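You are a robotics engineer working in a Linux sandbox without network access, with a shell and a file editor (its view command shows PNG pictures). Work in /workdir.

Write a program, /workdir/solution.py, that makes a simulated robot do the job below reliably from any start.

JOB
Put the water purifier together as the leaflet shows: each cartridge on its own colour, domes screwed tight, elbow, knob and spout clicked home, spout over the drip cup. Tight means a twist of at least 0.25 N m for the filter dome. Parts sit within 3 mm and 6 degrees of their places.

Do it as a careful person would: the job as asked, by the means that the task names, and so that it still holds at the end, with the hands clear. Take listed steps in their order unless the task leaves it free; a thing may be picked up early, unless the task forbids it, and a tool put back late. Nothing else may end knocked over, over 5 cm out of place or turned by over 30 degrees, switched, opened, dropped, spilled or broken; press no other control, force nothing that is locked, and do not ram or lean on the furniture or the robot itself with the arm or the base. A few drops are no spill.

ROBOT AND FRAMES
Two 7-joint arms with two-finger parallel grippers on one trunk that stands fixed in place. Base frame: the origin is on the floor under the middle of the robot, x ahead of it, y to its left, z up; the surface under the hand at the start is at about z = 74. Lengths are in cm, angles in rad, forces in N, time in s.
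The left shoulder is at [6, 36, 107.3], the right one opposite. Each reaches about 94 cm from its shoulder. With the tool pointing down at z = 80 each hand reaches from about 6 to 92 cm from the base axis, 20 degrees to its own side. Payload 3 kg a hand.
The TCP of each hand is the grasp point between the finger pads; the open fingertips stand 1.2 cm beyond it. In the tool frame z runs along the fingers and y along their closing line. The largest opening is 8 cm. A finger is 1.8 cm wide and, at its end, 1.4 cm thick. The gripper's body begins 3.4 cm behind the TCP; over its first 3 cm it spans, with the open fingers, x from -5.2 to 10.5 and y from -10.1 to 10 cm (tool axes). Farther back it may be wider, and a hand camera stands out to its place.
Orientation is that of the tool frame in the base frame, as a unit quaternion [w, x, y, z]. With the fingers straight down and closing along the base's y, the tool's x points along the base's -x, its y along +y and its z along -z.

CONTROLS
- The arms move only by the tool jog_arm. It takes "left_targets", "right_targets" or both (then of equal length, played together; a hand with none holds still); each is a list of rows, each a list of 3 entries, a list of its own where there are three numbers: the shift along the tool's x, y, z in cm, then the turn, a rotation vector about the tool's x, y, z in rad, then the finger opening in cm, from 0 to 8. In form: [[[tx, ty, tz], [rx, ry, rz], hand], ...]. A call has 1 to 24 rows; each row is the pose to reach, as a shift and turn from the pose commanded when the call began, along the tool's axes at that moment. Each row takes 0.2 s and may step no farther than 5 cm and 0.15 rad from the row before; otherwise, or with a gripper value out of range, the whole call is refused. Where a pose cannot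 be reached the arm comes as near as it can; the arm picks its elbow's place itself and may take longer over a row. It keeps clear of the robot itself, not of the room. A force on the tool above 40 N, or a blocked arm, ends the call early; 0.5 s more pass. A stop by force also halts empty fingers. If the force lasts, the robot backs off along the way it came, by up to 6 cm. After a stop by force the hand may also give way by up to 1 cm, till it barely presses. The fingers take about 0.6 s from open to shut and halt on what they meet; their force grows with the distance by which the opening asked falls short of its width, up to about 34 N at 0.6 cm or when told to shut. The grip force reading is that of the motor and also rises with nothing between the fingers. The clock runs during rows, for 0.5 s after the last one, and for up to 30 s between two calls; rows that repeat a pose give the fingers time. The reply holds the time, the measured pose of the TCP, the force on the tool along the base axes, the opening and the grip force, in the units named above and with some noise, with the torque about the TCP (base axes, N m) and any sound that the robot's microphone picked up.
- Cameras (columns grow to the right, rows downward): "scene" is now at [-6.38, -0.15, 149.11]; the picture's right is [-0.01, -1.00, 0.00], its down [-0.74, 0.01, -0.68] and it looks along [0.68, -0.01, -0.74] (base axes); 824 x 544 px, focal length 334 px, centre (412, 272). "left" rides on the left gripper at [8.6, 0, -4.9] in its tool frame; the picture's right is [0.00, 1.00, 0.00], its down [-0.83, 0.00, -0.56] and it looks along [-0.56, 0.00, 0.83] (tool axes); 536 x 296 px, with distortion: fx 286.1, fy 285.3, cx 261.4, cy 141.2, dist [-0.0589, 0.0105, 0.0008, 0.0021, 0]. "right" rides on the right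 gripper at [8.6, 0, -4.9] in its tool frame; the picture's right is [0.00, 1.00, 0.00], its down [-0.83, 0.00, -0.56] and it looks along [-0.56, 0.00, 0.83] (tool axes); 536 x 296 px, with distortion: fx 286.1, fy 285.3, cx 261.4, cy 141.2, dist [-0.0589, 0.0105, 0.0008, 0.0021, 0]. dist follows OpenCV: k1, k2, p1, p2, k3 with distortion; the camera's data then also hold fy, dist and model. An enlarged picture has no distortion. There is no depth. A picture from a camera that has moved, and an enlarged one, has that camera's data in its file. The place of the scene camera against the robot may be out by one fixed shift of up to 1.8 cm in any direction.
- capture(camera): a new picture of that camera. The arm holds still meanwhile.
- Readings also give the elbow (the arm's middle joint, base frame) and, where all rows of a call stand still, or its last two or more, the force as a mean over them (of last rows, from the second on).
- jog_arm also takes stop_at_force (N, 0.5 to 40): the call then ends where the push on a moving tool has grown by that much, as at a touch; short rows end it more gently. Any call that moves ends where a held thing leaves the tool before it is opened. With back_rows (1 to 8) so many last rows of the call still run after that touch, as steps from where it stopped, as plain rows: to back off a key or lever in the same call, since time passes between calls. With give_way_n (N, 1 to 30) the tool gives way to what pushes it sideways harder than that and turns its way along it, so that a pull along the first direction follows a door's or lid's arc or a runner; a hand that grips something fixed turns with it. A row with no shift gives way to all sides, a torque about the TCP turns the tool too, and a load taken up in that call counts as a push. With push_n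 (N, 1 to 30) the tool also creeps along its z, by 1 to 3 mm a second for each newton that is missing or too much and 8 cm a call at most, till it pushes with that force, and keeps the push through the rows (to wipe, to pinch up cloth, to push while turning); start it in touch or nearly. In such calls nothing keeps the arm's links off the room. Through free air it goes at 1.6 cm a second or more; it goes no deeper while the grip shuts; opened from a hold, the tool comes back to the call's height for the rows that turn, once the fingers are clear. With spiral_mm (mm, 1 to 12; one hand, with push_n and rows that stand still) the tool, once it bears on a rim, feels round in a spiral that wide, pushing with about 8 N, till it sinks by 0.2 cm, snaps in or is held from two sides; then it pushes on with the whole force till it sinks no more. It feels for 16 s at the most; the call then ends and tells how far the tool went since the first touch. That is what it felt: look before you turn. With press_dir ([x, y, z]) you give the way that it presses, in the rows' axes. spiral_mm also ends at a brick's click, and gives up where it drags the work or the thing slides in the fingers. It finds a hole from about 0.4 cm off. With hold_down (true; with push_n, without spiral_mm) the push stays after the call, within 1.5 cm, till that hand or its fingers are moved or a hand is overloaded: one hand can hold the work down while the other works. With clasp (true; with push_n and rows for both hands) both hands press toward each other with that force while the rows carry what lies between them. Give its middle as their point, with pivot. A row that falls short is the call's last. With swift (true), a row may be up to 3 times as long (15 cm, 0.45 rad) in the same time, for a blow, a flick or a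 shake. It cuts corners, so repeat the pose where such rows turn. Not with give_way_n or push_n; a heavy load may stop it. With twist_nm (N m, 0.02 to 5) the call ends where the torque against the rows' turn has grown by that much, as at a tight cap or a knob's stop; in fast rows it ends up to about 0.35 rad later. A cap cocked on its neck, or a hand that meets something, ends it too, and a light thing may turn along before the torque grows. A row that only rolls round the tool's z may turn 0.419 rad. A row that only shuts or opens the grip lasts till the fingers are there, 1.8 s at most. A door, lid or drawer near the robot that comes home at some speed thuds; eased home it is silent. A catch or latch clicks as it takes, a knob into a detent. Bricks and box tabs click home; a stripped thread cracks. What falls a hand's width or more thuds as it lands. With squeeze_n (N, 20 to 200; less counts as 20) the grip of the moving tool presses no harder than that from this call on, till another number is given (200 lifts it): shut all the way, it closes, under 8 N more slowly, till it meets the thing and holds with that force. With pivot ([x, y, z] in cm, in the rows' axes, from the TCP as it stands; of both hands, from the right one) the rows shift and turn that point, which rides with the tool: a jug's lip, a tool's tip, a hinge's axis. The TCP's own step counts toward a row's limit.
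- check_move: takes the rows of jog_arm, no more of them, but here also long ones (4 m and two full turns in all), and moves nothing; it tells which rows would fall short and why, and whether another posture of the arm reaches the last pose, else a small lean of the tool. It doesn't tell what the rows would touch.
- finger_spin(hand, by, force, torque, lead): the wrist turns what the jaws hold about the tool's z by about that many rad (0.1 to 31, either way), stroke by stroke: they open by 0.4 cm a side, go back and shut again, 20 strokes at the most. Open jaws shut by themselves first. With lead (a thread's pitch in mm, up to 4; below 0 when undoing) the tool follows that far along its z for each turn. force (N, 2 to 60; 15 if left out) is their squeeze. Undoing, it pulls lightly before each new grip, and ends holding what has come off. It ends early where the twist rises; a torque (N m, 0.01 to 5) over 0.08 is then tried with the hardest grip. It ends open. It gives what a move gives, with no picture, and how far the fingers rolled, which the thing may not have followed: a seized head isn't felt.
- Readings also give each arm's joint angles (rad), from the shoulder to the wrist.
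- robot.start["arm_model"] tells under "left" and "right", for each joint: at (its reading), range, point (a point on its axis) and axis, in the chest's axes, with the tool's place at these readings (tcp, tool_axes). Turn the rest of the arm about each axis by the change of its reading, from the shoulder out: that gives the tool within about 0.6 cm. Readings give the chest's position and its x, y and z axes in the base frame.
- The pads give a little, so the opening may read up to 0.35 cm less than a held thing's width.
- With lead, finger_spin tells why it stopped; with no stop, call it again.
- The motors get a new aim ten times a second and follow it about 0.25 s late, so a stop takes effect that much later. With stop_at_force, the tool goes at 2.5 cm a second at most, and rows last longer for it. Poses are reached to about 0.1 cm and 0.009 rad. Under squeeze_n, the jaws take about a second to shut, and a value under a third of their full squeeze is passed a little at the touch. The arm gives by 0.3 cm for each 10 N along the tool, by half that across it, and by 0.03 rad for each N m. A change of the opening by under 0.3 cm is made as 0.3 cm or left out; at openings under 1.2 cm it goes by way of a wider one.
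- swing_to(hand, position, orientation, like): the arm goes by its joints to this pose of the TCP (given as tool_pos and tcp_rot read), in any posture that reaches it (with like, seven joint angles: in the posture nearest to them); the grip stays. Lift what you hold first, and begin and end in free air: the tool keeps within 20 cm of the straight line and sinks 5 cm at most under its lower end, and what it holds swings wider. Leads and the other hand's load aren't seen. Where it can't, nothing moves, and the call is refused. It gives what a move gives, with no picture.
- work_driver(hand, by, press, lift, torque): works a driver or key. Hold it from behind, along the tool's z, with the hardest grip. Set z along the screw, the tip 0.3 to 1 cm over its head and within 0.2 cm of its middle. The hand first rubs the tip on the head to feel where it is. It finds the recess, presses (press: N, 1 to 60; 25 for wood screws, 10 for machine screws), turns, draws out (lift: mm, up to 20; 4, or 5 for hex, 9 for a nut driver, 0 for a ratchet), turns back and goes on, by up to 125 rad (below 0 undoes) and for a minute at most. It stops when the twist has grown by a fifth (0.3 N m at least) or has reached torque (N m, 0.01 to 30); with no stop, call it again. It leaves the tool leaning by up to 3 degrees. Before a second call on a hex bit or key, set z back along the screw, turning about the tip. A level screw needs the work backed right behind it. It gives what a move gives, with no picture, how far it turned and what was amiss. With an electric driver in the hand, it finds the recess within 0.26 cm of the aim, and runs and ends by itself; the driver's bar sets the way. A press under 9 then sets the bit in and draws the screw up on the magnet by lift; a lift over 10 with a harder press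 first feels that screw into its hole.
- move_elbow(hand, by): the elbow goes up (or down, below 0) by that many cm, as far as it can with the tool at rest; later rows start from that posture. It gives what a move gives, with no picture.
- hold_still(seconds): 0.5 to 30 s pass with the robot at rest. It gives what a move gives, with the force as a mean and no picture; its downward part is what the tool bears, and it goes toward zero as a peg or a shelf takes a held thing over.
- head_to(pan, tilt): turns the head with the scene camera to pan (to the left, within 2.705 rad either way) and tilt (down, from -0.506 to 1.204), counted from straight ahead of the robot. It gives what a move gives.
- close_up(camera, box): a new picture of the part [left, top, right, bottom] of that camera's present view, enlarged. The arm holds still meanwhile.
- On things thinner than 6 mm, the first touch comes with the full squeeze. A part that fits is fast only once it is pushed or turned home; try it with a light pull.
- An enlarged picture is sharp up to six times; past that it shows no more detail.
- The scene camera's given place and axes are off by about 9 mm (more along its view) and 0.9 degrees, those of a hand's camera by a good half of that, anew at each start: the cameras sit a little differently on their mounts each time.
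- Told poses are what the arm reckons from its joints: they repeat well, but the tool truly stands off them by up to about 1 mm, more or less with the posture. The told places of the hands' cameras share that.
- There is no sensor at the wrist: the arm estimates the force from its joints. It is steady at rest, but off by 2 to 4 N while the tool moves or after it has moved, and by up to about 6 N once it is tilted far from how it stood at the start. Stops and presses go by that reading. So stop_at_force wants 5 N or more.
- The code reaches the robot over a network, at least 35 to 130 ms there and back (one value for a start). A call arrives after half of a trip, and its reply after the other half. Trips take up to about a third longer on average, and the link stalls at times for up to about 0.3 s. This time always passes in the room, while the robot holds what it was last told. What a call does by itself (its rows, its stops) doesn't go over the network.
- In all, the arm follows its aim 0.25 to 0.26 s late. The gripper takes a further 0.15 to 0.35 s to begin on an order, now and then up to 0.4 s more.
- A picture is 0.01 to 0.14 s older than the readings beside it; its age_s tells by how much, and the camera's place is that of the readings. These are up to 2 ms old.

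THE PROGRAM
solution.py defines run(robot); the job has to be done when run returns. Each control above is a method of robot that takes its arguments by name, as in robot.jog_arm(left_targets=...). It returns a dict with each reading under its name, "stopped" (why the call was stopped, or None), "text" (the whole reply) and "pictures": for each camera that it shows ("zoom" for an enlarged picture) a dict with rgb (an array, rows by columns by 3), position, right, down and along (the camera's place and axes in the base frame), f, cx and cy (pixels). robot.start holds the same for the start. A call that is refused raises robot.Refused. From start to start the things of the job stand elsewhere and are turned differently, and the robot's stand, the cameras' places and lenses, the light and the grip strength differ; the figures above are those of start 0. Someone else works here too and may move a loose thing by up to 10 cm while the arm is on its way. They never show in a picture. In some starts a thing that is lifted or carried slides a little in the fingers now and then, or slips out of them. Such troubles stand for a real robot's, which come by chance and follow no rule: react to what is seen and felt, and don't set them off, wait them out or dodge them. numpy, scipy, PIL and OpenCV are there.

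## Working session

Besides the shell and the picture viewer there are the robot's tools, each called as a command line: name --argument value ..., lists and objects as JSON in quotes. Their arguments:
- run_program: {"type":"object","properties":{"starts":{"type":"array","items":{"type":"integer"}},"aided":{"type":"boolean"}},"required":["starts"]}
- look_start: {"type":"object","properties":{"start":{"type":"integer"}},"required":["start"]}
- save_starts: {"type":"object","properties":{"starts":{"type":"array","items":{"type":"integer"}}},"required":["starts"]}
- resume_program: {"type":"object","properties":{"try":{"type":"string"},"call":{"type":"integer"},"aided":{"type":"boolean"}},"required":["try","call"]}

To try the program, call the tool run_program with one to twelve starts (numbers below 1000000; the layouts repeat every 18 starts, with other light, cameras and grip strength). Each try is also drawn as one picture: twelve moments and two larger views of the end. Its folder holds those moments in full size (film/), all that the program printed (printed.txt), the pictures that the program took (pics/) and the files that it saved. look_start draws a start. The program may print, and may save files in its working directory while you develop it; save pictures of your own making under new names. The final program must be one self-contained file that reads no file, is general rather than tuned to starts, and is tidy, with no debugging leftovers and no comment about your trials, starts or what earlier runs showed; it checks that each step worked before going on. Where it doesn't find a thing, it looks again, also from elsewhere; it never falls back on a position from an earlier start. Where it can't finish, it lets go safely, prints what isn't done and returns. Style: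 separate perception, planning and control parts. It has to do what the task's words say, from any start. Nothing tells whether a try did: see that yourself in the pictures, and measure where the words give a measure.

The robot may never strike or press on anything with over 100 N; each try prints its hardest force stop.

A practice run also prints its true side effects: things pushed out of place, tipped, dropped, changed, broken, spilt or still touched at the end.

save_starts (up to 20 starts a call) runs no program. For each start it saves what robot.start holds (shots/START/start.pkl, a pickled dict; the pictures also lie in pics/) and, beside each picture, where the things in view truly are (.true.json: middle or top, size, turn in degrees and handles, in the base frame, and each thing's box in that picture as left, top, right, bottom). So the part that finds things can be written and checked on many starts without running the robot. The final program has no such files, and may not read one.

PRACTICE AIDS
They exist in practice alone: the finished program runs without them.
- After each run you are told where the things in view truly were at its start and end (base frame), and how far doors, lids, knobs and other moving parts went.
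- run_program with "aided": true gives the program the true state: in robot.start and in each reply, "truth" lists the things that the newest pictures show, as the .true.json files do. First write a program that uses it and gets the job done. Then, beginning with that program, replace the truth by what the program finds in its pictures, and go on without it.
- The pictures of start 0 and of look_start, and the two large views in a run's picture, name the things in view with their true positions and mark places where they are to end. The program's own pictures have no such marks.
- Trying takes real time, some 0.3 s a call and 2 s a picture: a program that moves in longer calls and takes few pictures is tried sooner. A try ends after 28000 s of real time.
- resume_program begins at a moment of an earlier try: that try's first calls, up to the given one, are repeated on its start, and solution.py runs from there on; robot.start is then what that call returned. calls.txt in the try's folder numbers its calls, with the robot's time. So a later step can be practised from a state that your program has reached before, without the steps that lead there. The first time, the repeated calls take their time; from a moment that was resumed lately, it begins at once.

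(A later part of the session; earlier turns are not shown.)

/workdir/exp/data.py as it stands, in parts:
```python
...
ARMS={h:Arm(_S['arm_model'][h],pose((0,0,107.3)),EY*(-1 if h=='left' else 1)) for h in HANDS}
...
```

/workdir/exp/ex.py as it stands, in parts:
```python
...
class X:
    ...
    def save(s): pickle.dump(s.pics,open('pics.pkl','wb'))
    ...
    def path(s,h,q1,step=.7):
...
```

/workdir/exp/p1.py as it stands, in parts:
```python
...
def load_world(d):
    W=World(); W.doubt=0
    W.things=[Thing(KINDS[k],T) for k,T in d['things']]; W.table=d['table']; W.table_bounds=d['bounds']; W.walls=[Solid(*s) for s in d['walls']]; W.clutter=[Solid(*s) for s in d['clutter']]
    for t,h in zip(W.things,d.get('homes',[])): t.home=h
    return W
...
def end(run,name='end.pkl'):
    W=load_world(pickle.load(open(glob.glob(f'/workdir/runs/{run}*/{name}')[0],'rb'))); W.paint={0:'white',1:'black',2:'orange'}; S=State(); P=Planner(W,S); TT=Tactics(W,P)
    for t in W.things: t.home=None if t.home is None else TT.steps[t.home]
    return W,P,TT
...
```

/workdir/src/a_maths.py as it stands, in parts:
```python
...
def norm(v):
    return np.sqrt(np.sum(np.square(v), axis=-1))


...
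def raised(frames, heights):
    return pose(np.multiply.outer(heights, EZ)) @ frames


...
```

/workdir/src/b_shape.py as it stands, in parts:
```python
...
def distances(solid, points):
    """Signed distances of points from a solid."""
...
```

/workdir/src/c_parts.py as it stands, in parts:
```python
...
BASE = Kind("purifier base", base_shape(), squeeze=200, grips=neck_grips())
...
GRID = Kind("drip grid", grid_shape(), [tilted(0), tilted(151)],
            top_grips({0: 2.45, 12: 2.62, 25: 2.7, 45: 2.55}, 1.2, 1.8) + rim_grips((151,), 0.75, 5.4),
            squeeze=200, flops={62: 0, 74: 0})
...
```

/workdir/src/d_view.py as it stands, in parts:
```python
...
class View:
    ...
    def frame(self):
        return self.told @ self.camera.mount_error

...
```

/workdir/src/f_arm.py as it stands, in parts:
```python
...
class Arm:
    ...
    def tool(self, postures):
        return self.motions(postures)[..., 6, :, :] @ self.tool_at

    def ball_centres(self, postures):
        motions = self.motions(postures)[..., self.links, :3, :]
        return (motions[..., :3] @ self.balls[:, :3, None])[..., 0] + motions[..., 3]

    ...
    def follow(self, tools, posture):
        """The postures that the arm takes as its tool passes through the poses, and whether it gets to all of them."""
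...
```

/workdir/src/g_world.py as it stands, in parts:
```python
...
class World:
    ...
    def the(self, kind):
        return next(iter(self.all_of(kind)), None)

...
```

resume_program --try "052_start223" --call 1007

```text
start 223: the program ran to its end; ended at 1575 s after 4 calls; force stops 0; side effects: wp grid is still touched; picture: runs/053_start223/film.png
truly, at the start (base frame, cm): purifier base middle [57.2, -22.7, 77.1], turned -96.0 degrees; sealing ring middle [42.5, -7.5, 75.7], turned -99.0 degrees; sediment cartridge middle [55.6, 1.6, 78.2], turned -40.0 degrees; cartridge stopper middle [46.7, 2.1, 75.3], turned 136.0 degrees; sealing ring middle [41.3, -15.0, 75.7], turned -99.0 degrees; carbon cartridge middle [52.4, 16.9, 78.2], turned 57.0 degrees; cartridge stopper middle [31.3, -43.4, 75.3], turned 35.0 degrees; sealing ring middle [40.2, -22.4, 75.7], turned -99.0 degrees; mineral cartridge middle [58.3, 8.9, 78.2], turned 171.0 degrees; cartridge stopper middle [32.6, -20.1, 75.3], turned 74.0 degrees; drip cup middle [60.2, -58.0, 74.9], turned 26.0 degrees; drip grid middle [33.6, -53.3, 75.1], turned 112.0 degrees; filter dome middle [48.3, -53.4, 76.7], turned 88.0 degrees; filter dome middle [53.7, -46.0, 76.7], turned 84.0 degrees; filter dome middle [77.3, -50.7, 76.7], turned 72.0 degrees; hose elbow middle [71.6, -21.3, 75.0], turned -94.0 degrees
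truly, at the end (base frame, cm): purifier base middle [57.1, -22.7, 77.1], turned -97.0 degrees; sealing ring middle [62.9, -13.4, 77.0], turned -118.0 degrees; sediment cartridge middle [62.8, -13.4, 82.8], turned -51.0 degrees; cartridge stopper middle [62.8, -13.4, 87.4], turned 121.0 degrees; sealing ring middle [61.7, -23.3, 77.0], turned -143.0 degrees; carbon cartridge middle [61.6, -23.3, 82.8], turned 125.0 degrees; sealing ring middle [60.5, -33.2, 77.0], turned -138.0 degrees; mineral cartridge middle [60.4, -33.1, 82.8], turned 170.0 degrees; drip cup middle [51.5, -26.1, 77.7], turned 110.0 degrees; drip grid middle [33.5, -53.2, 89.7], turned 122.0 degrees; filter dome middle [61.7, -23.3, 83.5], turned -23.0 degrees; filter dome middle [62.9, -13.4, 83.5], turned -100.0 degrees; filter dome middle [60.5, -33.2, 83.5], turned -107.0 degrees; hose elbow middle [53.4, -9.8, 79.3], turned -96.0 degrees; curved spout middle [71.0, 7.3, 75.6], turned -77.0 degrees; tap knob middle [52.5, -17.6, 78.2], turned 178.0 degrees
clock: 1571.6
left_tool_pos: [36.46, 35.99, 158.22]
left_tcp_rot: [0.458, 0.337, 0.799, 0.194]
left_ft_force: [-2.2, 0.2, 0.5]
left_moment: [-0.32, -0.16, 0.19]
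left_width: 5.28
left_gripper_force: 0.1
left_joint angles: [-0.211, -0.908, 0.061, 1.899, 0.194, 1.114, -0.93]
left_elbow: [-13.29, 31.29, 133.3]
right_tool_pos: [33.42, -53.26, 91.14]
right_tcp_rot: [-0.006, 0.758, 0.653, -0.001]
right_ft_force: [2.4, -0.7, 1.2]
right_moment: [0.11, 0.2, -0.1]
right_width: 1.03
right_gripper_force: 34.1
right_joint angles: [0.089, -0.482, -0.782, 2.918, -0.555, 0.67, 1.543]
right_elbow: [-2.89, -42.61, 138.0]
right joints allow a turn about the tool's z of: [1.745, -5.585]
the right forearm leant on something, up to 41 N
chest position: [0.0, 0.0, 107.31]
chest axes: [[1.0, 0.0, 0.0], [0.0, 1.0, 0.0], [0.0, 0.0, 1.0]]
head pan, tilt: [-0.236, 0.874]
hardest press of base, trunk or arm so far: 39 N
stops so far: 1
stopped in row 7 (right hand): the arm was blocked; the commanded pose is now the measured one
clock: 1573.2
left_tool_pos: [36.46, 36.0, 158.22]
left_tcp_rot: [0.458, 0.337, 0.799, 0.194]
left_ft_force: [-2.2, 0.2, 0.3]
left_mean force: [-2.25, 0.34, 0.29]
left_moment: [-0.31, -0.18, 0.17]
left_width: 5.28
left_gripper_force: 0.1
left_joint angles: [-0.211, -0.908, 0.061, 1.899, 0.194, 1.114, -0.93]
left_elbow: [-13.31, 31.4, 133.31]
right_tool_pos: [33.44, -53.25, 91.14]
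right_tcp_rot: [-0.006, 0.758, 0.653, -0.001]
right_ft_force: [2.4, -0.6, 1.3]
right_mean force: [2.44, -0.58, 1.21]
right_moment: [0.11, 0.21, -0.08]
right_width: 1.06
right_gripper_force: 33.7
right_joint angles: [0.091, -0.482, -0.782, 2.916, -0.555, 0.67, 1.543]
right_elbow: [-2.89, -42.61, 138.0]
chest position: [0.0, 0.01, 107.31]
chest axes: [[1.0, 0.0, 0.0], [0.0, 1.0, 0.0], [0.0, 0.0, 1.0]]
head pan, tilt: [-0.236, 0.874]
hardest press of base, trunk or arm so far: 39 N
stops so far: 1
```

```bash
cd /workdir; cp exp/old/final_c.py solution.py; cmp solution.py runs/052_start223/solution.py && echo restored; ls runs | tail -2; ls runs/053*/pics
```

```text
restored
053_start223
mc
1069_scene.json
1069_scene.png
1071_scene.json
1071_scene.png
```

View /workdir/runs/053_start223/pics/1071_scene.png

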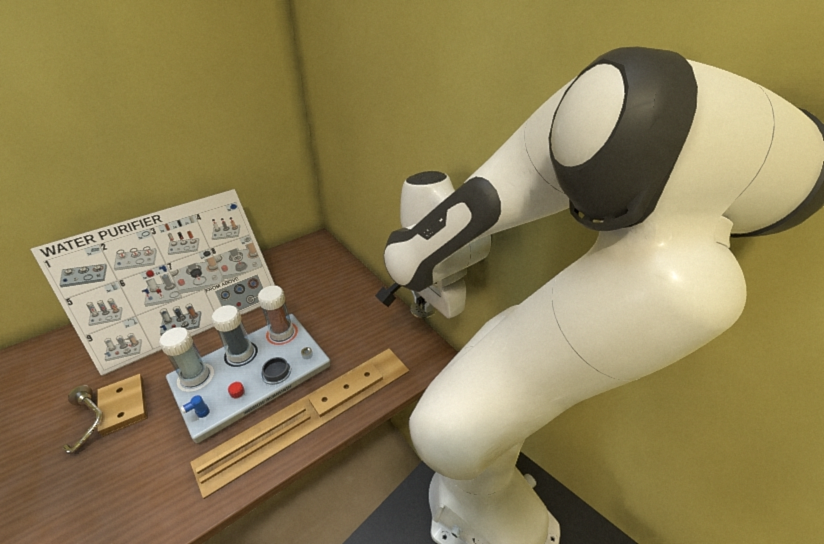

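```bash
cd /workdir; cat src/f_arm.py; cat src/z_dev.py | sed -n 1,45p; grep -c -E "leant|hardest" runs/0[2-5]*/log.txt | grep -v ":0"
```

```text
# ======================================================================================
# The arms: kinematics, and the balls that wrap them
# ======================================================================================

CAMERA_MOUNT = pose((8.6, 0, -4.9), np.array([(0, 1, 0), (-0.8265, 0, -0.563), (-0.563, 0, 0.8265)]).T)
EASY_POSTURE = np.array([0, 0.1, 0, 2.1, 0, 1.0, -0.8])
JOINT_WEIGHTS = np.array([1.0, 1.0, 1.0, 0.8, 0.5, 0.5, 0.35])

# Balls in the tool's frame as x, y, z and radius: the gripper's body, its block, the camera and the wrist.
HAND_BALLS = np.array([(0, y, -5.6, 2.25) for y in np.linspace(-8.3, 8.3, 11)]
                      + [(0, y, -7.6, 3.2) for y in np.linspace(-7.3, 7.3, 7)]
                      + [(-4.2, y, z, 1.25) for y in (-0.8, 0.8) for z in (-5.9, -7.6)]
                      + [(8.76, 0, -5.15, 1.9), (6.5, 0, -7.0, 1.3), (4.5, 0, -8.5, 1.6), (0, 0, -13, 4.8)]
                      + [(0, y, -12.6, 2.6) for y in (-6.5, 6.5)])
# Balls of one finger, with y counted from its pad.
FINGER_BALLS = np.array([(x, y, 0.9, 0.33) for x in (-0.6, 0, 0.6) for y in (0.33, 1.05)]
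                        + [(x, 0.72, 0.0, 0.72) for x in (-0.25, 0.25)]
                        + [(0, 1.0, -1.1, 1.0), (0, 1.45, -2.3, 1.25)])


def gripper_balls(opening):
    """The balls of both fingers and of the hand in the tool's frame, for one opening or for each of several."""
    finger = FINGER_BALLS + np.multiply.outer(opening, [(0, 0.5, 0, 0)])
    body = np.broadcast_to(HAND_BALLS, np.shape(opening) + HAND_BALLS.shape)
    return np.concatenate([finger, finger * (1, -1, 1, 1), body], -2)


def finger_solids(tool, opening):
    """The fingers as the hand's own camera sees them."""
    solids = []
    for side in (tool, tool @ spin(np.pi)):
        pad = side @ pose((0, opening / 2, 0))
        solids += [cuboid((-0.95, 0, -0.8), (0.95, 1.45, 1.25), pad), cuboid((-1.1, 0.3, -3.4), (1.1, 2.4, -0.8), pad)]
    return solids


def pose_errors(wanted, actual):
    """Shifts in m and turns in rad from the actual poses to the wanted ones."""
    twist = wanted[..., :3, :3] @ np.swapaxes(actual[..., :3, :3], -1, -2)
    sine = (twist - np.swapaxes(twist, -1, -2))[..., (2, 0, 1), (1, 2, 0)] / 2
    angle = np.arctan2(norm(sine), (np.trace(twist, axis1=-2, axis2=-1) - 1) / 2)
    return np.concatenate([(wanted - actual)[..., :3, 3] / 100, unit(sine) * angle[..., None]], -1)


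class Arm:
    """One arm's kinematics. Postures are seven joint angles, or stacks of them."""

    def __init__(self, model, chest, inward):
        self.at, self.limits = np.array(model["at"]), np.array(model["range"]).T
        self.points, self.axes = apply(chest, model["point"]), unit(model["axis"]) @ chest[:3, :3].T
        self.tool_at = chest @ pose(model["tcp"], turn(turn_vector(np.transpose(model["tool_axes"]))))
        self.screws = np.zeros((7, 4, 4))
        self.screws[:, :3, :3] = np.cross(np.eye(3), self.axes[:, None])
        self.screws[:, :3, 3] = np.cross(self.points, self.axes)
        self.shoulder = self.points[0]
        self.column = [cylinder(8.0, -34, 6, pose(self.shoulder)), cylinder(11.0, -34, -26, pose(self.shoulder))]
        self.links, self.balls = self.wrapping(inward)

    def wrapping(self, inward):
        """The balls round the arm at the model's posture, and the link that carries each."""
        shoulder, _, upper, elbow, wrist, _, flange = self.points
        back = unit((elbow - wrist) @ self.axes[4] * self.axes[4])
        panel, up = self.axes[5] * np.sign(self.axes[5] @ inward), -self.tool_at[:3, 2]
        balls = [(0, shoulder + side * self.axes[1], 6.3) for side in (-7, 7)]
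        balls += [(1, shoulder + share * (upper - shoulder), 6.3) for share in (0.4, 0.6, 0.8)]
        balls += [(2, elbow + side * self.axes[3], 6.3) for side in (-5.5, 0, 5.5)]
        balls += [(4, wrist + far * back + side * panel, radius) for far, side, radius in
                  ((32, 0, 6.3), (26, 0, 6.0), (21, 2, 6.0), (16, 6, 4.8), (11, 8.5, 4.3), (6, 9, 4.3), (0, 8, 5.4))]
        balls += [(5, wrist, 5.4), (5, flange + 14.2 * up, 5.2), (5, flange + 9 * up, 5.2)]
        return np.array([link for link, _, _ in balls]), np.array([(*centre, radius) for _, centre, radius in balls])

    def motions(self, postures):
        """How each link has moved from the model's posture."""
        angles = (postures - self.at)[..., None, None]
        motions = np.eye(4) + np.sin(angles) * self.screws + (1 - np.cos(angles)) * (self.screws @ self.screws)
        for joint in range(1, 7):
            motions[..., joint, :, :] = motions[..., joint - 1, :, :] @ motions[..., joint, :, :]
        return motions

    def tool(self, postures):
        return self.motions(postures)[..., 6, :, :] @ self.tool_at

    def ball_centres(self, postures):
        motions = self.motions(postures)[..., self.links, :3, :]
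        return (motions[..., :3] @ self.balls[:, :3, None])[..., 0] + motions[..., 3]

    def body(self, posture, opening=None):
        """The arm as solids; given the opening, with its gripper."""
        balls = [ball(*pair) for pair in zip(self.ball_centres(posture), self.balls[:, 3])]
        if opening is not None:
            balls += carried(self.tool(posture), [ball(row[:3], row[3]) for row in gripper_balls(opening)])
        return balls + self.column

    def freedom(self, postures):
        """How far the nearest joint is from its limit, or the arm from being stretched."""
        to_limits = np.minimum(postures - self.limits[0], self.limits[1] - postures).min(-1)
        return np.minimum(to_limits, postures[..., 3] - 0.5)

    def solve(self, tools, postures, rounds=25, easing=0):
        """Moves the postures by least steps to the tool's poses, as the robot does; tells which get there.

        For the first easing rounds the arm also uses its spare freedom to keep its joints off their limits.
        """
        postures = np.array(postures, float)
        for done in range(rounds + 1):
            motions = self.motions(postures)
            actual = motions[..., 6, :, :] @ self.tool_at
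            errors = pose_errors(tools, actual)
            if done == rounds or (done >= easing and np.abs(errors).max() < 1e-4):
                break
            axes = (motions[..., :3, :3] @ self.axes[..., None])[..., 0]
            points = (motions[..., :3, :3] @ self.points[..., None])[..., 0] + motions[..., :3, 3]
            rates = np.concatenate([np.cross(axes, actual[..., None, :3, 3] - points) / 100, axes], -1)
            eased = np.clip(postures, self.limits[0] + 0.45, self.limits[1] - 0.45)
            wish = (eased - postures)[..., None] * (done < easing)
            back = np.swapaxes(rates, -1, -2)
            pull = np.linalg.solve(back @ rates + 1e-4 * np.eye(6), errors[..., None] - back @ wish)
            step = (wish + rates @ pull)[..., 0]
            step /= np.maximum(np.abs(step).max(-1, keepdims=True) / 0.35, 1)
            postures = np.clip(postures + step, *self.limits)
        return postures, norm(errors) < 2e-3

    def follow(self, tools, posture):
        """The postures that the arm takes as its tool passes through the poses, and whether it gets to all of them."""
        postures, arrives = [], True
        for tool in tools:
            posture, there = self.solve(tool, posture, 5)
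            postures.append(posture)
            arrives = arrives & there
        return np.array(postures), arrives

    def postures_for(self, tools, swivels=(0.0, -0.7, 0.7, 1.3)):
        """For each swivel of the elbow and each pose a posture, and whether it reaches the pose."""
        seeds = np.tile(EASY_POSTURE, (len(swivels), len(tools), 1))
        reach, swivel = tools[:, :3, 3] - 20 * tools[:, :3, 2] - self.shoulder, np.array(swivels)[:, None]
        seeds[..., 0] = np.sign(self.axes[0, 2]) * np.arctan2(reach[:, 1], reach[:, 0]) + swivel
        seeds[..., 2] = -swivel * np.sign(self.axes[0] @ self.axes[2])
        twist = np.swapaxes(self.tool(seeds)[..., :3, :3], -1, -2) @ tools[:, :3, :3]
        roll = np.arctan2(twist[..., 1, 0] - twist[..., 0, 1], twist[..., 0, 0] + twist[..., 1, 1])
        seeds[..., 6] += roll * np.sign(self.axes[6] @ self.tool_at[:3, 2])
        return self.solve(tools, np.clip(seeds, self.limits[0] + 0.2, self.limits[1] - 0.2), 22, easing=14)
# development logging (not part of the final program)
import pickle, time, os, json
DEVLOG = dict(t0=time.time(), pics=[], matches=[], truth=[], calls=0, quiet=False, file=None, n=0)
def say(*a):
    if DEVLOG['file'] is None: DEVLOG['file'] = open('log.txt' if os.path.basename(os.path.dirname(os.getcwd())) == 'runs' else '/tmp/devlog.txt', 'w')
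    print('%4.0f' % (time.time() - DEVLOG['t0']), *a, file=DEVLOG['file'], flush=True)
def in_run(): return os.path.basename(os.path.dirname(os.getcwd())) == 'runs'
def log_call(name, a, r):
    h = a.get('hand') or ('left' if 'left_targets' in a else 'right')
    extra = ' '.join(l for l in r['text'].split('head pan, tilt')[-1].split('\n')[1:] if 'picture' not in l)[:260]
    opts = {k: v for k, v in a.items() if 'targets' not in k and k not in ('hand', 'position', 'orientation', 'like')}
    say('   ', name[:5], h[0], len(a.get(h + '_targets', [])) or '', opts or '', r[h + '_tool_pos'], 'F', r[h + '_ft_force'], 'w', r[h + '_width'], 'M', r[h + '_moment'][2], extra)
    if r.get('truth'): DEVLOG['truth'] = r['truth']
def log_picture(p, cam, rig):
    if not in_run(): return
    DEVLOG['n'] += 1; os.makedirs('v', exist_ok=True)
    d = {k: v for k, v in p.items() if k != 'rgb'}
    d.update(jpg=cv2.imencode('.jpg', np.asarray(p['rgb']), [cv2.IMWRITE_JPEG_QUALITY, 96])[1], cam=cam, tool={h: rig.tool(h) for h in HANDS}, q={h: rig.posture(h) for h in HANDS}, width={h: rig.width(h) for h in HANDS},
             mount=rig.cameras[cam].mount_error, tone=rig.cameras[cam].table_tone, world=dump_world(DEVLOG['world']) if 'world' in DEVLOG else None)
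    pickle.dump(d, open('v/%03d.pkl' % DEVLOG['n'], 'wb'))
def dump_world(W):
    return dict(things=[(t.kind.name, t.pose) for t in W.things], homes=[t.home and [s is t.home for s in DEVLOG['job'].tactics.steps].index(True) for t in W.things], table=W.table, bounds=W.table_bounds, walls=[tuple(s) for s in W.walls], clutter=[tuple(s) for s in W.clutter])
def log_match(tag, kind, m, views, ref=None):
    c = apply(m.pose, kind.shape.centre); tilt = np.degrees(np.arccos(np.clip(m.pose[2, 2], -1, 1)))
    e = sum(evidence(kind.shape, m.pose[None], v, .1) for v in views); e = ''.join(str(min(9, int(10 * x))) for x in e[0, 0] / (e[1, 0] + 1e-9))
    s = '' if ref is None else 'moved %s' % np.round(offset_of(m.pose, ref, kind.shape.centre) * [1, 1, 1, 57, 57, 57], 2).tolist()
    say('%s #%d %s %.2f sh%.2f sn%.2f e%s %s tilt %.0f' % (tag, DEVLOG['n'], kind.name, m.score, m.share, snugness(kind.shape, m.pose, views), e, np.round(c, 2).tolist(), tilt), s)
    if not in_run() or (tag == 'find' and m.score < .28): return
    for i, v in enumerate(views[-2:]):
        uv = v.project(apply(m.pose, kind.shape.hull))[0]; c = (np.clip(uv.min(0), 0, [v.width, v.height]) + np.clip(uv.max(0), 0, [v.width, v.height])) / 2
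        r = max(20, .65 * np.max(np.clip(uv.max(0), 0, [v.width, v.height]) - np.clip(uv.min(0), 0, [v.width, v.height]))); k = 150 / r
        im = cv2.warpAffine(v.rgb, np.array([[k, 0, 150 - k * c[0]], [0, k, 150 - k * c[1]]]), (300, 300))
        ed = kind.shape.outline(apply(inverse(m.pose), v.eye)); P = apply(m.pose, ed[:, :3]); uv, d = v.project(P)
        for u, ok in zip(uv, v.shows(P)):
            if np.abs(u).max() < 9000: cv2.circle(im, tuple(np.round(((u - c) * k + 150) * 4).astype(int)), 3, (0, 255, 0) if ok else (255, 0, 255), -1, cv2.LINE_AA, 2)
        cv2.putText(im, '%s %d %.2f' % (tag, DEVLOG['n'] - len(views[-2:]) + 1 + i, m.score), (3, 292), 0, .55, (255, 255, 0), 1)
        DEVLOG['calls'] += 1; os.makedirs('m', exist_ok=True); cv2.imwrite('m/%04d_%s_%03d_%s.jpg' % (DEVLOG['calls'], tag.replace(' ', ''), DEVLOG['n'], kind.name.split()[-1]), im[..., ::-1])
def restore(rig, world, run):
    "skips the survey: world and camera calibration from an earlier run of the same start"
    import glob
    kinds = {k.name: k for k in KIT + [BASE, BOARD, BLOCK, LEAFLET]}; folder = glob.glob('/workdir/runs/%s*' % run)[0]
    d = pickle.load(open(folder + '/world.pkl', 'rb')); world.doubt = 0
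    world.things = [Thing(kinds[k], T) for k, T in d['things']]; world.table = d['table']; world.table_bounds = d['bounds']
    world.walls = [Solid(*s) for s in d['walls']]; world.clutter = [Solid(*s) for s in d['clutter']]; world.paint = {0: 'white', 1: 'black', 2: 'orange'}
    for t, h in zip(world.things, d['homes']): t.home = h
runs/036_start97/log.txt:244
runs/041_start134/log.txt:340
```

```bash
cd /workdir; for r in 036_start97 041_start134; do n=$(grep -n -E "leant|hardest" runs/$r/log.txt | head -1 | cut -d: -f1); sed -n "$((n-7)),$((n+3))p" runs/$r/log.txt | cut -c1-260; echo; done; grep -h "leant" runs/*/log.txt runs/*/printed.txt | cut -c1-250 | head; ./exp/t <<'EOF'
from p1 import *
print(ARMS['right'].limits.round(3))
# all logged postures: joint 4 maxima by run
import collections
for d in sorted(glob.glob('/workdir/runs/0[3-5]*')):
    Q=[]
    for f in sorted(glob.glob(d+'/v/*.pkl'))[::1]:
        p=pickle.load(open(f,'rb')); Q+= [p['q']['right'],p['q']['left']]
    if Q: Q=np.array(Q); print(d[14:],int(d.split('start')[1])%18,len(Q)//2,Q[:,3].max().round(3),(Q[:,3]>2.75).sum())
EOF
```

```text
1083     jog_a r 2  [61.83, -23.17, 91.13] F [-1.1, 1.2, 1.1] w 1.19 
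1084     jog_a r 1  [61.83, -23.18, 91.14] F [-1.3, 1.0, 1.1] w 1.19 
1084 SETBACK the stopper does not go in
1086     jog_a r 2  [61.83, -23.19, 91.12] F [-1.2, 1.1, 1.2] w 1.19 
1088     jog_a r 3  [61.83, -23.21, 92.59] F [1.2, 2.8, -1.1] w 1.19 
1091     jog_a r 2  [61.82, -23.15, 95.21] F [-1.3, 0.1, -0.6] w 1.19 
1098     jog_a r 10  [52.52, 4.12, 95.27] F [0.7, 2.7, 0.0] w 1.19 
1103     jog_a r 13  [52.76, 4.32, 84.37] F [0.0, -0.2, 3.9] w 1.19 stops so far: 1, the hardest at 53 N stopped in row 12 (right hand): the force on the tool passed its limit at 53 N (the readings are from after the stop); the commanded pose is now the measur
1106     jog_a r 3  [52.74, 4.39, 85.84] F [0.2, 1.4, -1.2] w 1.19 stops so far: 1, the hardest at 53 N
1110     jog_a r 4  [52.77, 4.31, 95.18] F [1.7, -0.1, 0.2] w 1.19 stops so far: 1, the hardest at 53 N
1121     jog_a r 12  [51.64, 3.37, 94.79] F [-0.5, 0.8, -0.5] w 1.19 stops so far: 1, the hardest at 53 N

2278     jog_a l 2  [75.39, 3.76, 91.43] F [-3.6, 2.4, 0.8] w 5.13 M 0.04 
2283     jog_a l 3  [75.42, 3.8, 92.96] F [0.0, 2.4, -1.6] w 5.13 M 0.03 
2287     jog_a l 5  [75.36, 3.83, 104.27] F [-0.3, 3.6, -2.0] w 5.13 M -0.13 
2293     jog_a l 11  [51.13, 35.88, 104.24] F [-0.6, 2.6, -1.9] w 5.13 M -0.03 
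2300     jog_a l 14  [51.22, 35.88, 87.15] F [-2.3, 2.2, 11.7] w 5.13 M -0.01 
2301 in hand #235 filter dome 0.23 sh0.85 sn0.32 e4303479 [0.03, -0.02, 4.89] tilt 179 moved [0.03, -0.01, 0.0, 0.23, 0.21, 0.0]
2304     jog_a l 2  [51.24, 35.83, 86.78] F [-2.3, 3.0, 26.3] w 5.16 M 0.01 
2307     jog_a l 2  [51.33, 35.83, 86.55] F [-1.5, 2.7, -1.6] w 5.16 M 0.03 stops so far: 1, the hardest at 44 N stopped in row 2 (left hand): the force on the tool passed its limit at 44 N (the readings are from after the stop); the commanded pose is now the 
2310     jog_a l 3  [51.31, 35.85, 88.15] F [1.1, 2.2, -2.0] w 5.16 M -0.12 stops so far: 1, the hardest at 44 N
2314     jog_a l 7  [51.28, 35.94, 104.38] F [-0.9, 3.6, -1.5] w 5.16 M -0.02 stops so far: 1, the hardest at 44 N
2316     jog_a l 1  [51.28, 35.92, 104.35] F [-1.1, 3.9, -1.1] w 5.16 M -0.03 stops so far: 1, the hardest at 44 N

the right forearm leant on something, up to 41 N
[[-2.862 -1.728 -2.862  0.105 -2.862 -0.576 -3.648]
 [ 2.862  1.728  2.862  3.037  2.862  3.124  2.077]]
033_start59 5 3 2.265 0
034_start54 0 336 2.498 0
034_start55 1 404 2.897 14
034_start62 8 193 2.62 0
034_start63 9 112 2.286 0
034_start70 16 412 2.861 2
035_start72 0 343 2.721 0
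035_start76 4 386 2.772 4
035_start81 9 305 2.594 0
035_start83 11 341 2.62 0
035_start87 15 337 2.885 25
036_start91 1 417 2.892 21
036_start92 2 340 3.007 12
036_start93 3 367 2.779 1
036_start97 7 297 2.871 4
036_start98 8 364 2.815 2
037_start84 12 361 2.69 0
037_start85 13 389 2.993 52
037_start86 14 369 2.831 14
037_start88 16 341 2.873 4
037_start89 17 452 2.862 5
037_start99 9 378 2.721 0
040_start109 1 493 3.021 31
040_start113 5 354 2.869 10
040_start114 6 328 2.882 4
040_start115 7 337 2.889 14
040_start127 1 376 3.014 20
040_start133 7 368 2.969 12
041_start109 1 408 3.009 23
041_start134 8 382 2.765 1
041_start135 9 355 2.688 0
041_start136 10 352 2.887 18
041_start137 11 320 2.608 0
041_start138 12 357 2.855 2
042_start139 13 357 2.998 40
042_start140 14 387 2.84 14
042_start141 15 179 2.852 9
042_start142 16 349 2.747 0
042_start143 17 425 2.662 0
042_start144 0 363 2.581 0
043_start143 17 17 2.093 0
044_start141 15 70 2.868 7
046_start114 6 50 2.836 4
046_start135 9 18 2.648 0
048_start206 8 45 2.339 0
048_start209 11 45 2.306 0
049_start209 11 32 1.901 0
050_start152 8 425 2.761 1
050_start158 14 386 2.845 15
050_start159 15 369 2.868 24
050_start160 16 369 2.738 0
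050_start161 17 367 2.793 2
050_start162 0 358 2.585 0
```

```bash
cd /workdir; ./exp/t <<'EOF'
from p1 import *
W,P,TT=end('040_start133','world.pkl'); print(W.the(BASE).centre, W.the(GRID).centre)
A=ARMS['right']; q=np.array([0.089,-0.482,-0.782,2.918,-0.555,0.67,1.543])
print(A.tool(q)[:3,3])
C=A.ball_centres(q)
for l,c,r in zip(A.links,C,A.balls[:,3]): print(l,c.round(1),r,'wall %.1f'%(min(distances(w,c) for w in W.walls)-r),'col %.1f'%(min(distances(w,c) for w in A.column)-r),'sh %.1f'%min(norm(C[A.links<=0]-c)-6.3-r),'up %.1f'%min(norm(C[A.links==1]-c)-6.3-r))
# logged postures with large q4: q5 and self gaps
Q=[]
for d in sorted(glob.glob('/workdir/runs/0[3-5]*')):
    for f in sorted(glob.glob(d+'/v/*.pkl')):
        p=pickle.load(open(f,'rb'))
        if p['q']['right'][3]>2.7: Q.append(p['q']['right'])
Q=np.unique(np.round(Q,2),axis=0); np.save('/tmp/Q.npy',Q)
def sg(q):
    C=A.ball_centres(q); r=A.balls[:,3]; f=A.links>=4
    D=norm(C[f][:,None]-C[None])-r[f][:,None]-r[None]
    return D[:,A.links==0].min(),D[:,A.links==1].min()
print('this',np.round(sg(q),1))
S=np.array([sg(x) for x in Q])
for k in (0,1):
    print('sorted by',k)
    for i in np.argsort(S[:,k])[:14]: print(Q[i],S[i].round(1))
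EOF
```

```text
[ 57.339 -22.642  77.1  ] [ 33.624 -53.288  75.031]
[ 33.38  -53.248  91.098]
0 [  6.6 -43.  107.3] 6.3 wall 7.5 col -7.3 sh -12.6 up 1.8
0 [  5.4 -29.  107.3] 6.3 wall 21.1 col -7.3 sh -12.6 up 1.8
1 [  0.2 -36.5 118.5] 6.3 wall 13.0 col -1.1 sh 1.8 up -12.6
1 [ -2.8 -36.8 124.1] 6.3 wall 12.3 col 4.5 sh 7.6 up -12.6
1 [ -5.7 -37.  129.7] 6.3 wall 11.6 col 10.5 sh 13.6 up -12.6
2 [ -6.  -46.8 136.2] 6.3 wall 1.9 col 18.0 sh 19.2 up -0.8
2 [ -2.9 -42.6 138. ] 6.3 wall 6.5 col 18.6 sh 19.6 up -2.2
2 [  0.2 -38.4 139.8] 6.3 wall 11.1 col 20.2 sh 20.9 up -0.8
4 [  5.6 -48.6 137.2] 6.3 wall 1.9 col 18.0 sh 17.8 up 5.2
4 [  9.3 -49.2 132.5] 6.0 wall 2.1 col 14.0 sh 13.8 up 6.9
4 [ 12.6 -47.7 128.5] 6.0 wall 4.0 col 10.2 sh 10.3 up 7.1
4 [ 16.3 -44.3 124.6] 4.8 wall 9.2 col 7.7 sh 8.8 up 7.9
4 [ 19.8 -42.4 120.6] 4.3 wall 12.1 col 6.0 sh 8.2 up 10.0
4 [ 22.9 -42.4 116.7] 4.3 wall 12.5 col 6.3 sh 8.2 up 12.9
4 [ 26.3 -44.  111.9] 5.4 wall 10.3 col 8.4 sh 8.6 up 16.3
5 [ 24.9 -51.9 111.9] 5.4 wall 2.4 col 11.3 sh 9.2 up 18.2
5 [ 33.6 -53.4 115.3] 5.2 wall 2.3 col 19.6 sh 18.6 up 26.1
5 [ 33.6 -53.4 110.1] 5.2 wall 2.3 col 19.4 sh 17.5 up 26.9
this [8.2 5.2]
sorted by 0
[ 0.19  0.02 -1.15  2.92 -1.06  0.49 -0.52] [1.2 5.2]
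[-0.21 -0.53 -0.04  3.01 -1.7   0.46 -1.36] [2.4 2.7]
[-0.08 -0.91 -0.79  2.99 -1.02  1.35 -0.66] [2.4 4.2]
[-0.27 -0.77 -0.78  2.99 -0.95  0.82  1.33] [3.1 4.5]
[-0.19 -0.93 -0.68  3.01 -0.95  1.35 -0.74] [3.4 4.1]
[-0.25 -0.83 -0.78  2.98 -0.93  0.89  1.32] [3.5 4.8]
[-0.32 -0.74 -0.73  3.   -0.9   0.78  1.3 ] [3.7 4.5]
[-0.24 -0.46 -0.07  2.95 -1.8   0.43 -1.3 ] [3.7 4.1]
[-0.12  0.27 -0.94  2.88 -1.03 -0.12  1.57] [3.9 5.4]
[-0.16  0.28 -0.93  2.86 -1.09 -0.14  1.61] [3.9 5.5]
[-0.23  0.02 -0.73  2.91 -1.07  0.5  -0.51] [4.2 5.3]
[-0.3  -0.79 -0.72  2.98 -0.89  0.85  1.29] [4.3 4.9]
[-0.26  0.02 -0.7   2.91 -1.09  0.5  -0.5 ] [4.3 5.3]
[-0.31 -0.78 -0.56  3.01 -0.88  1.18 -0.78] [4.8 4.4]
sorted by 1
[-0.21 -0.53 -0.04  3.01 -1.7   0.46 -1.36] [2.4 2.7]
[-0.24 -0.46 -0.07  2.95 -1.8   0.43 -1.3 ] [3.7 4.1]
[-0.19 -0.93 -0.68  3.01 -0.95  1.35 -0.74] [3.4 4.1]
[-0.08 -0.91 -0.79  2.99 -1.02  1.35 -0.66] [2.4 4.2]
[-0.33 -0.86 -0.54  3.02 -0.87  1.25 -0.81] [4.8 4.3]
[-0.31 -0.78 -0.56  3.01 -0.88  1.18 -0.78] [4.8 4.4]
[-0.31 -0.76 -0.54  3.01 -0.87  1.18 -0.77] [5.  4.5]
[-0.27 -0.77 -0.78  2.99 -0.95  0.82  1.33] [3.1 4.5]
[-0.32 -0.84 -0.53  3.01 -0.86  1.26 -0.81] [5.2 4.5]
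[-0.32 -0.74 -0.73  3.   -0.9   0.78  1.3 ] [3.7 4.5]
[-0.25 -0.83 -0.78  2.98 -0.93  0.89  1.32] [3.5 4.8]
[-0.3  -0.79 -0.72  2.98 -0.89  0.85  1.29] [4.3 4.9]
[-0.32 -0.56 -0.27  2.97 -0.21  0.72  1.32] [10.9  4.9]
[-0.2  -0.61 -0.4   2.94 -0.32  0.79  1.41] [11.   5.1]
```

```bash
cd /workdir; grep -n "walls" src/g_world.py src/j_sight.py | head -20; ./exp/t <<'EOF'
from p1 import *
A=ARMS['right']
rows=[]
for d in sorted(glob.glob('/workdir/runs/0[3-5]*')):
    if not os.path.exists(d+'/world.pkl'): continue
    W=load_world(pickle.load(open(d+'/world.pkl','rb')))
    for f in sorted(glob.glob(d+'/v/*.pkl')):
        p=pickle.load(open(f,'rb')); q=p['q']['right']
        g=distances(W.walls[0],A.ball_centres(q))-A.balls[:,3]
        rows.append((d[14:],int(f[-7:-4]),q,g,p['tool']['right']))
pickle.dump(rows,open('/tmp/rows.pkl','wb'))
for name,m in (('elbow',A.links==2),('fore',A.links==4),('wrist',A.links==5)):
    print(name); seen=set()
    for r in sorted(rows,key=lambda r:r[3][m].min()):
        k=(r[0],r[1]//4)
        if k in seen: continue
        seen.add(k)
        if len(seen)>9: break
        print(' ',r[0],r[1],r[2].round(2),'%.1f'%r[3][m].min(),'ball',r[3][m].argmin(),r[4][:3,3].round(1))
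EOF
```

```text
src/g_world.py:52:        self.walls, self.clutter = [], []
src/g_world.py:92:        return self.solids(*without) + self.walls + self.clutter
src/g_world.py:95:        return self.walls + self.clutter + [solid for leaflet in self.all_of(LEAFLET) for solid in leaflet.solids]
src/g_world.py:247:    world.walls = [cuboid((-100, right - 30, -30), (back + 30, right, 150), world.table),
src/g_world.py:264:    world.walls[0] = cuboid((-150, -30, -30), (150, -SEAM, 150), seam)
src/g_world.py:304:            view.cover(world.solids(*world.parts) + world.walls, claimed)
elbow
  036_start98 82 [ 0.04  1.05  0.32  1.02 -0.21  0.69 -3.35] 2.5 ball 0 [ 89.1 -15.1  91.4]
  042_start140 271 [ 0.18 -0.9  -0.05  1.9  -0.16  1.11 -0.68] 2.5 ball 0 [ 36.7 -35.9 158.2]
  041_start134 293 [-0.12  0.42  0.46  2.45  0.1   0.35 -1.86] 2.6 ball 0 [ 48.9 -17.2  78.6]
  050_start152 295 [-0.01  1.17  0.56  0.92 -0.48  0.48 -3.26] 2.6 ball 0 [91.8 -9.9 94.7]
  050_start152 407 [ 0.02  1.05  0.42  1.09 -0.28  0.39 -3.33] 2.6 ball 0 [ 90.4 -10.   94.6]
  050_start152 372 [-0.19  0.21  0.4   2.13 -0.11  0.82  0.28] 2.6 ball 0 [ 61.4 -24.4  95.5]
  041_start134 262 [ 0.12  1.09  0.07  1.12 -0.36  0.78 -0.57] 2.7 ball 0 [ 85.1 -25.2  79.8]
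  035_start83 341 [ 0.05 -0.9  -0.02  1.9  -0.04  1.1  -0.77] 2.7 ball 0 [ 36.5 -36.1 158.3]
  036_start92 218 [-0.25  0.92  0.17  1.39 -0.2   0.84 -1.86] 2.8 ball 0 [ 78.6 -44.7  79.8]
fore
  036_start92 195 [-0.17  0.23 -0.08  2.71 -2.39  0.66 -0.53] 2.6 ball 6 [ 43.2 -49.6  79.8]
  037_start89 221 [-0.19  0.49 -0.06  2.08  2.31  0.63 -2.65] 3.0 ball 6 [ 69.4 -48.   86.5]
  042_start139 248 [-0.56  0.46  0.06  2.11  2.3   0.58 -2.68] 3.4 ball 6 [ 63.2 -64.   87.4]
  050_start162 236 [-0.22  0.61  0.31  1.87  2.23  0.42 -2.68] 3.7 ball 6 [ 75.2 -29.8  87.5]
  042_start143 269 [ 0.2   0.51 -0.46  2.12  2.32  0.74 -2.5 ] 4.7 ball 6 [ 69.1 -48.1  87.6]
  050_start152 295 [-0.01  1.17  0.56  0.92 -0.48  0.48 -3.26] 5.1 ball 0 [91.8 -9.9 94.7]
  042_start142 224 [-0.48  0.86  0.65  1.36 -0.84  0.87 -2.2 ] 5.5 ball 0 [ 84.6 -39.1  94.5]
  036_start92 172 [-0.05  0.51 -0.14  2.16 -1.92  0.1  -0.91] 5.7 ball 6 [ 61.  -41.2  79.8]
  034_start54 147 [-0.11  1.03  0.15  1.13  0.08  1.26 -2.56] 5.9 ball 1 [ 76.6 -33.2  80. ]
wrist
  042_start139 323 [-0.16  0.28 -0.93  2.86 -1.09 -0.14  1.61] 2.1 ball 0 [ 25.7 -63.3  79.6]
  034_start54 147 [-0.11  1.03  0.15  1.13  0.08  1.26 -2.56] 2.2 ball 1 [ 76.6 -33.2  80. ]
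  035_start72 152 [-0.06  1.04  0.09  1.12  0.14  1.29 -2.59] 2.3 ball 1 [ 76.4 -33.   79.9]
  036_start92 302 [ 0.37  0.   -0.62  2.38  0.3   1.02  0.6 ] 2.4 ball 1 [ 49.6 -43.5  94.6]
  040_start114 286 [-0.27  0.23 -0.4   2.73 -0.79  0.14  1.86] 2.4 ball 0 [ 37.5 -58.5  79.6]
  035_start76 346 [-0.28  0.28 -0.31  2.65 -0.7   0.18  1.81] 2.5 ball 0 [ 41.2 -57.9  79.4]
  040_start133 328 [-0.29  0.14 -0.2   2.92  0.26  0.09  0.98] 2.5 ball 2 [ 33.6 -53.3  79.3]
  037_start99 190 [ 0.37  0.98 -0.42  1.32  0.5   0.96  1.14] 2.5 ball 1 [ 79.4 -29.9  81. ]
  034_start54 148 [-0.13  0.81  0.19  1.14  0.07  1.48 -2.51] 2.6 ball 1 [ 76.  -32.8  95.2]
```

```bash
cd /workdir; ./exp/t <<'EOF'
from p1 import *
A=ARMS['right']; q=np.array([0.089,-0.482,-0.782,2.918,-0.555,0.67,1.543])
for run in ('040_start133','040_start115','036_start97'):
    W,P,TT=end(run,'world.pkl')
    print(run,(distances(W.walls[0],A.ball_centres(q))-A.balls[:,3]).round(1), np.degrees(np.arctan2(W.walls[0].frame[1,0],W.walls[0].frame[0,0])).round(2))
T=A.tool(q)
for dz in (np.arange(0,-15,-2.),np.arange(0,6,1.)):
    Q,ok=A.follow(raised(T,dz),q)
    for z,x in zip(dz,Q): g=distances(W.walls[0],A.ball_centres(x))-A.balls[:,3]; print(round(T[2,3]+z,1),x.round(2),g[A.links==2].min().round(1),g[A.links==4].min().round(1),g[A.links==5].min().round(1))
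EOF
```

```text
040_start133 [ 7.5 21.1 13.  12.3 11.6  1.9  6.5 11.1  1.9  2.1  4.   9.2 12.1 12.5 10.3  2.4  2.3  2.3] -8.48
040_start115 [ 7.3 20.9 12.7 12.  11.3  1.6  6.2 10.8  1.6  1.8  3.8  8.9 11.9 12.3 10.2  2.2  2.1  2.2] -8.71
036_start97 [ 7.  20.6 12.4 11.7 11.   1.3  5.9 10.5  1.4  1.6  3.6  8.7 11.7 12.1 10.   2.   2.   2. ] -8.85
91.1 [ 0.09 -0.48 -0.78  2.92 -0.56  0.67  1.54] 1.3 1.4 2.0
89.1 [ 0.12 -0.4  -0.82  2.93 -0.55  0.58  1.53] 1.5 1.5 2.0
87.1 [ 0.16 -0.3  -0.87  2.93 -0.52  0.48  1.51] 1.9 1.9 2.0
85.1 [ 0.23 -0.2  -0.93  2.94 -0.46  0.37  1.47] 2.5 2.7 2.0
83.1 [ 0.37 -0.08 -1.01  2.94 -0.27  0.26  1.34] 3.8 4.5 2.0
81.1 [ 0.43  0.08 -0.89  2.93  0.35  0.19  0.92] 7.4 9.3 2.0
79.1 [ 0.23  0.19 -0.59  2.87  0.75  0.16  0.62] 9.0 11.6 2.0
77.1 [ 0.07  0.28 -0.38  2.82  0.99  0.13  0.43] 8.9 12.1 2.0
91.1 [ 0.09 -0.48 -0.78  2.92 -0.56  0.67  1.54] 1.3 1.4 2.0
92.1 [ 0.08 -0.52 -0.76  2.91 -0.55  0.71  1.55] 1.2 1.3 2.0
93.1 [ 0.07 -0.56 -0.75  2.9  -0.55  0.76  1.55] 1.1 1.3 1.9
94.1 [ 0.06 -0.59 -0.73  2.9  -0.54  0.8   1.55] 1.1 1.3 1.9
95.1 [ 0.06 -0.62 -0.71  2.89 -0.54  0.84  1.55] 1.0 1.3 1.9
96.1 [ 0.06 -0.65 -0.7   2.88 -0.53  0.88  1.55] 1.0 1.4 1.9
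```

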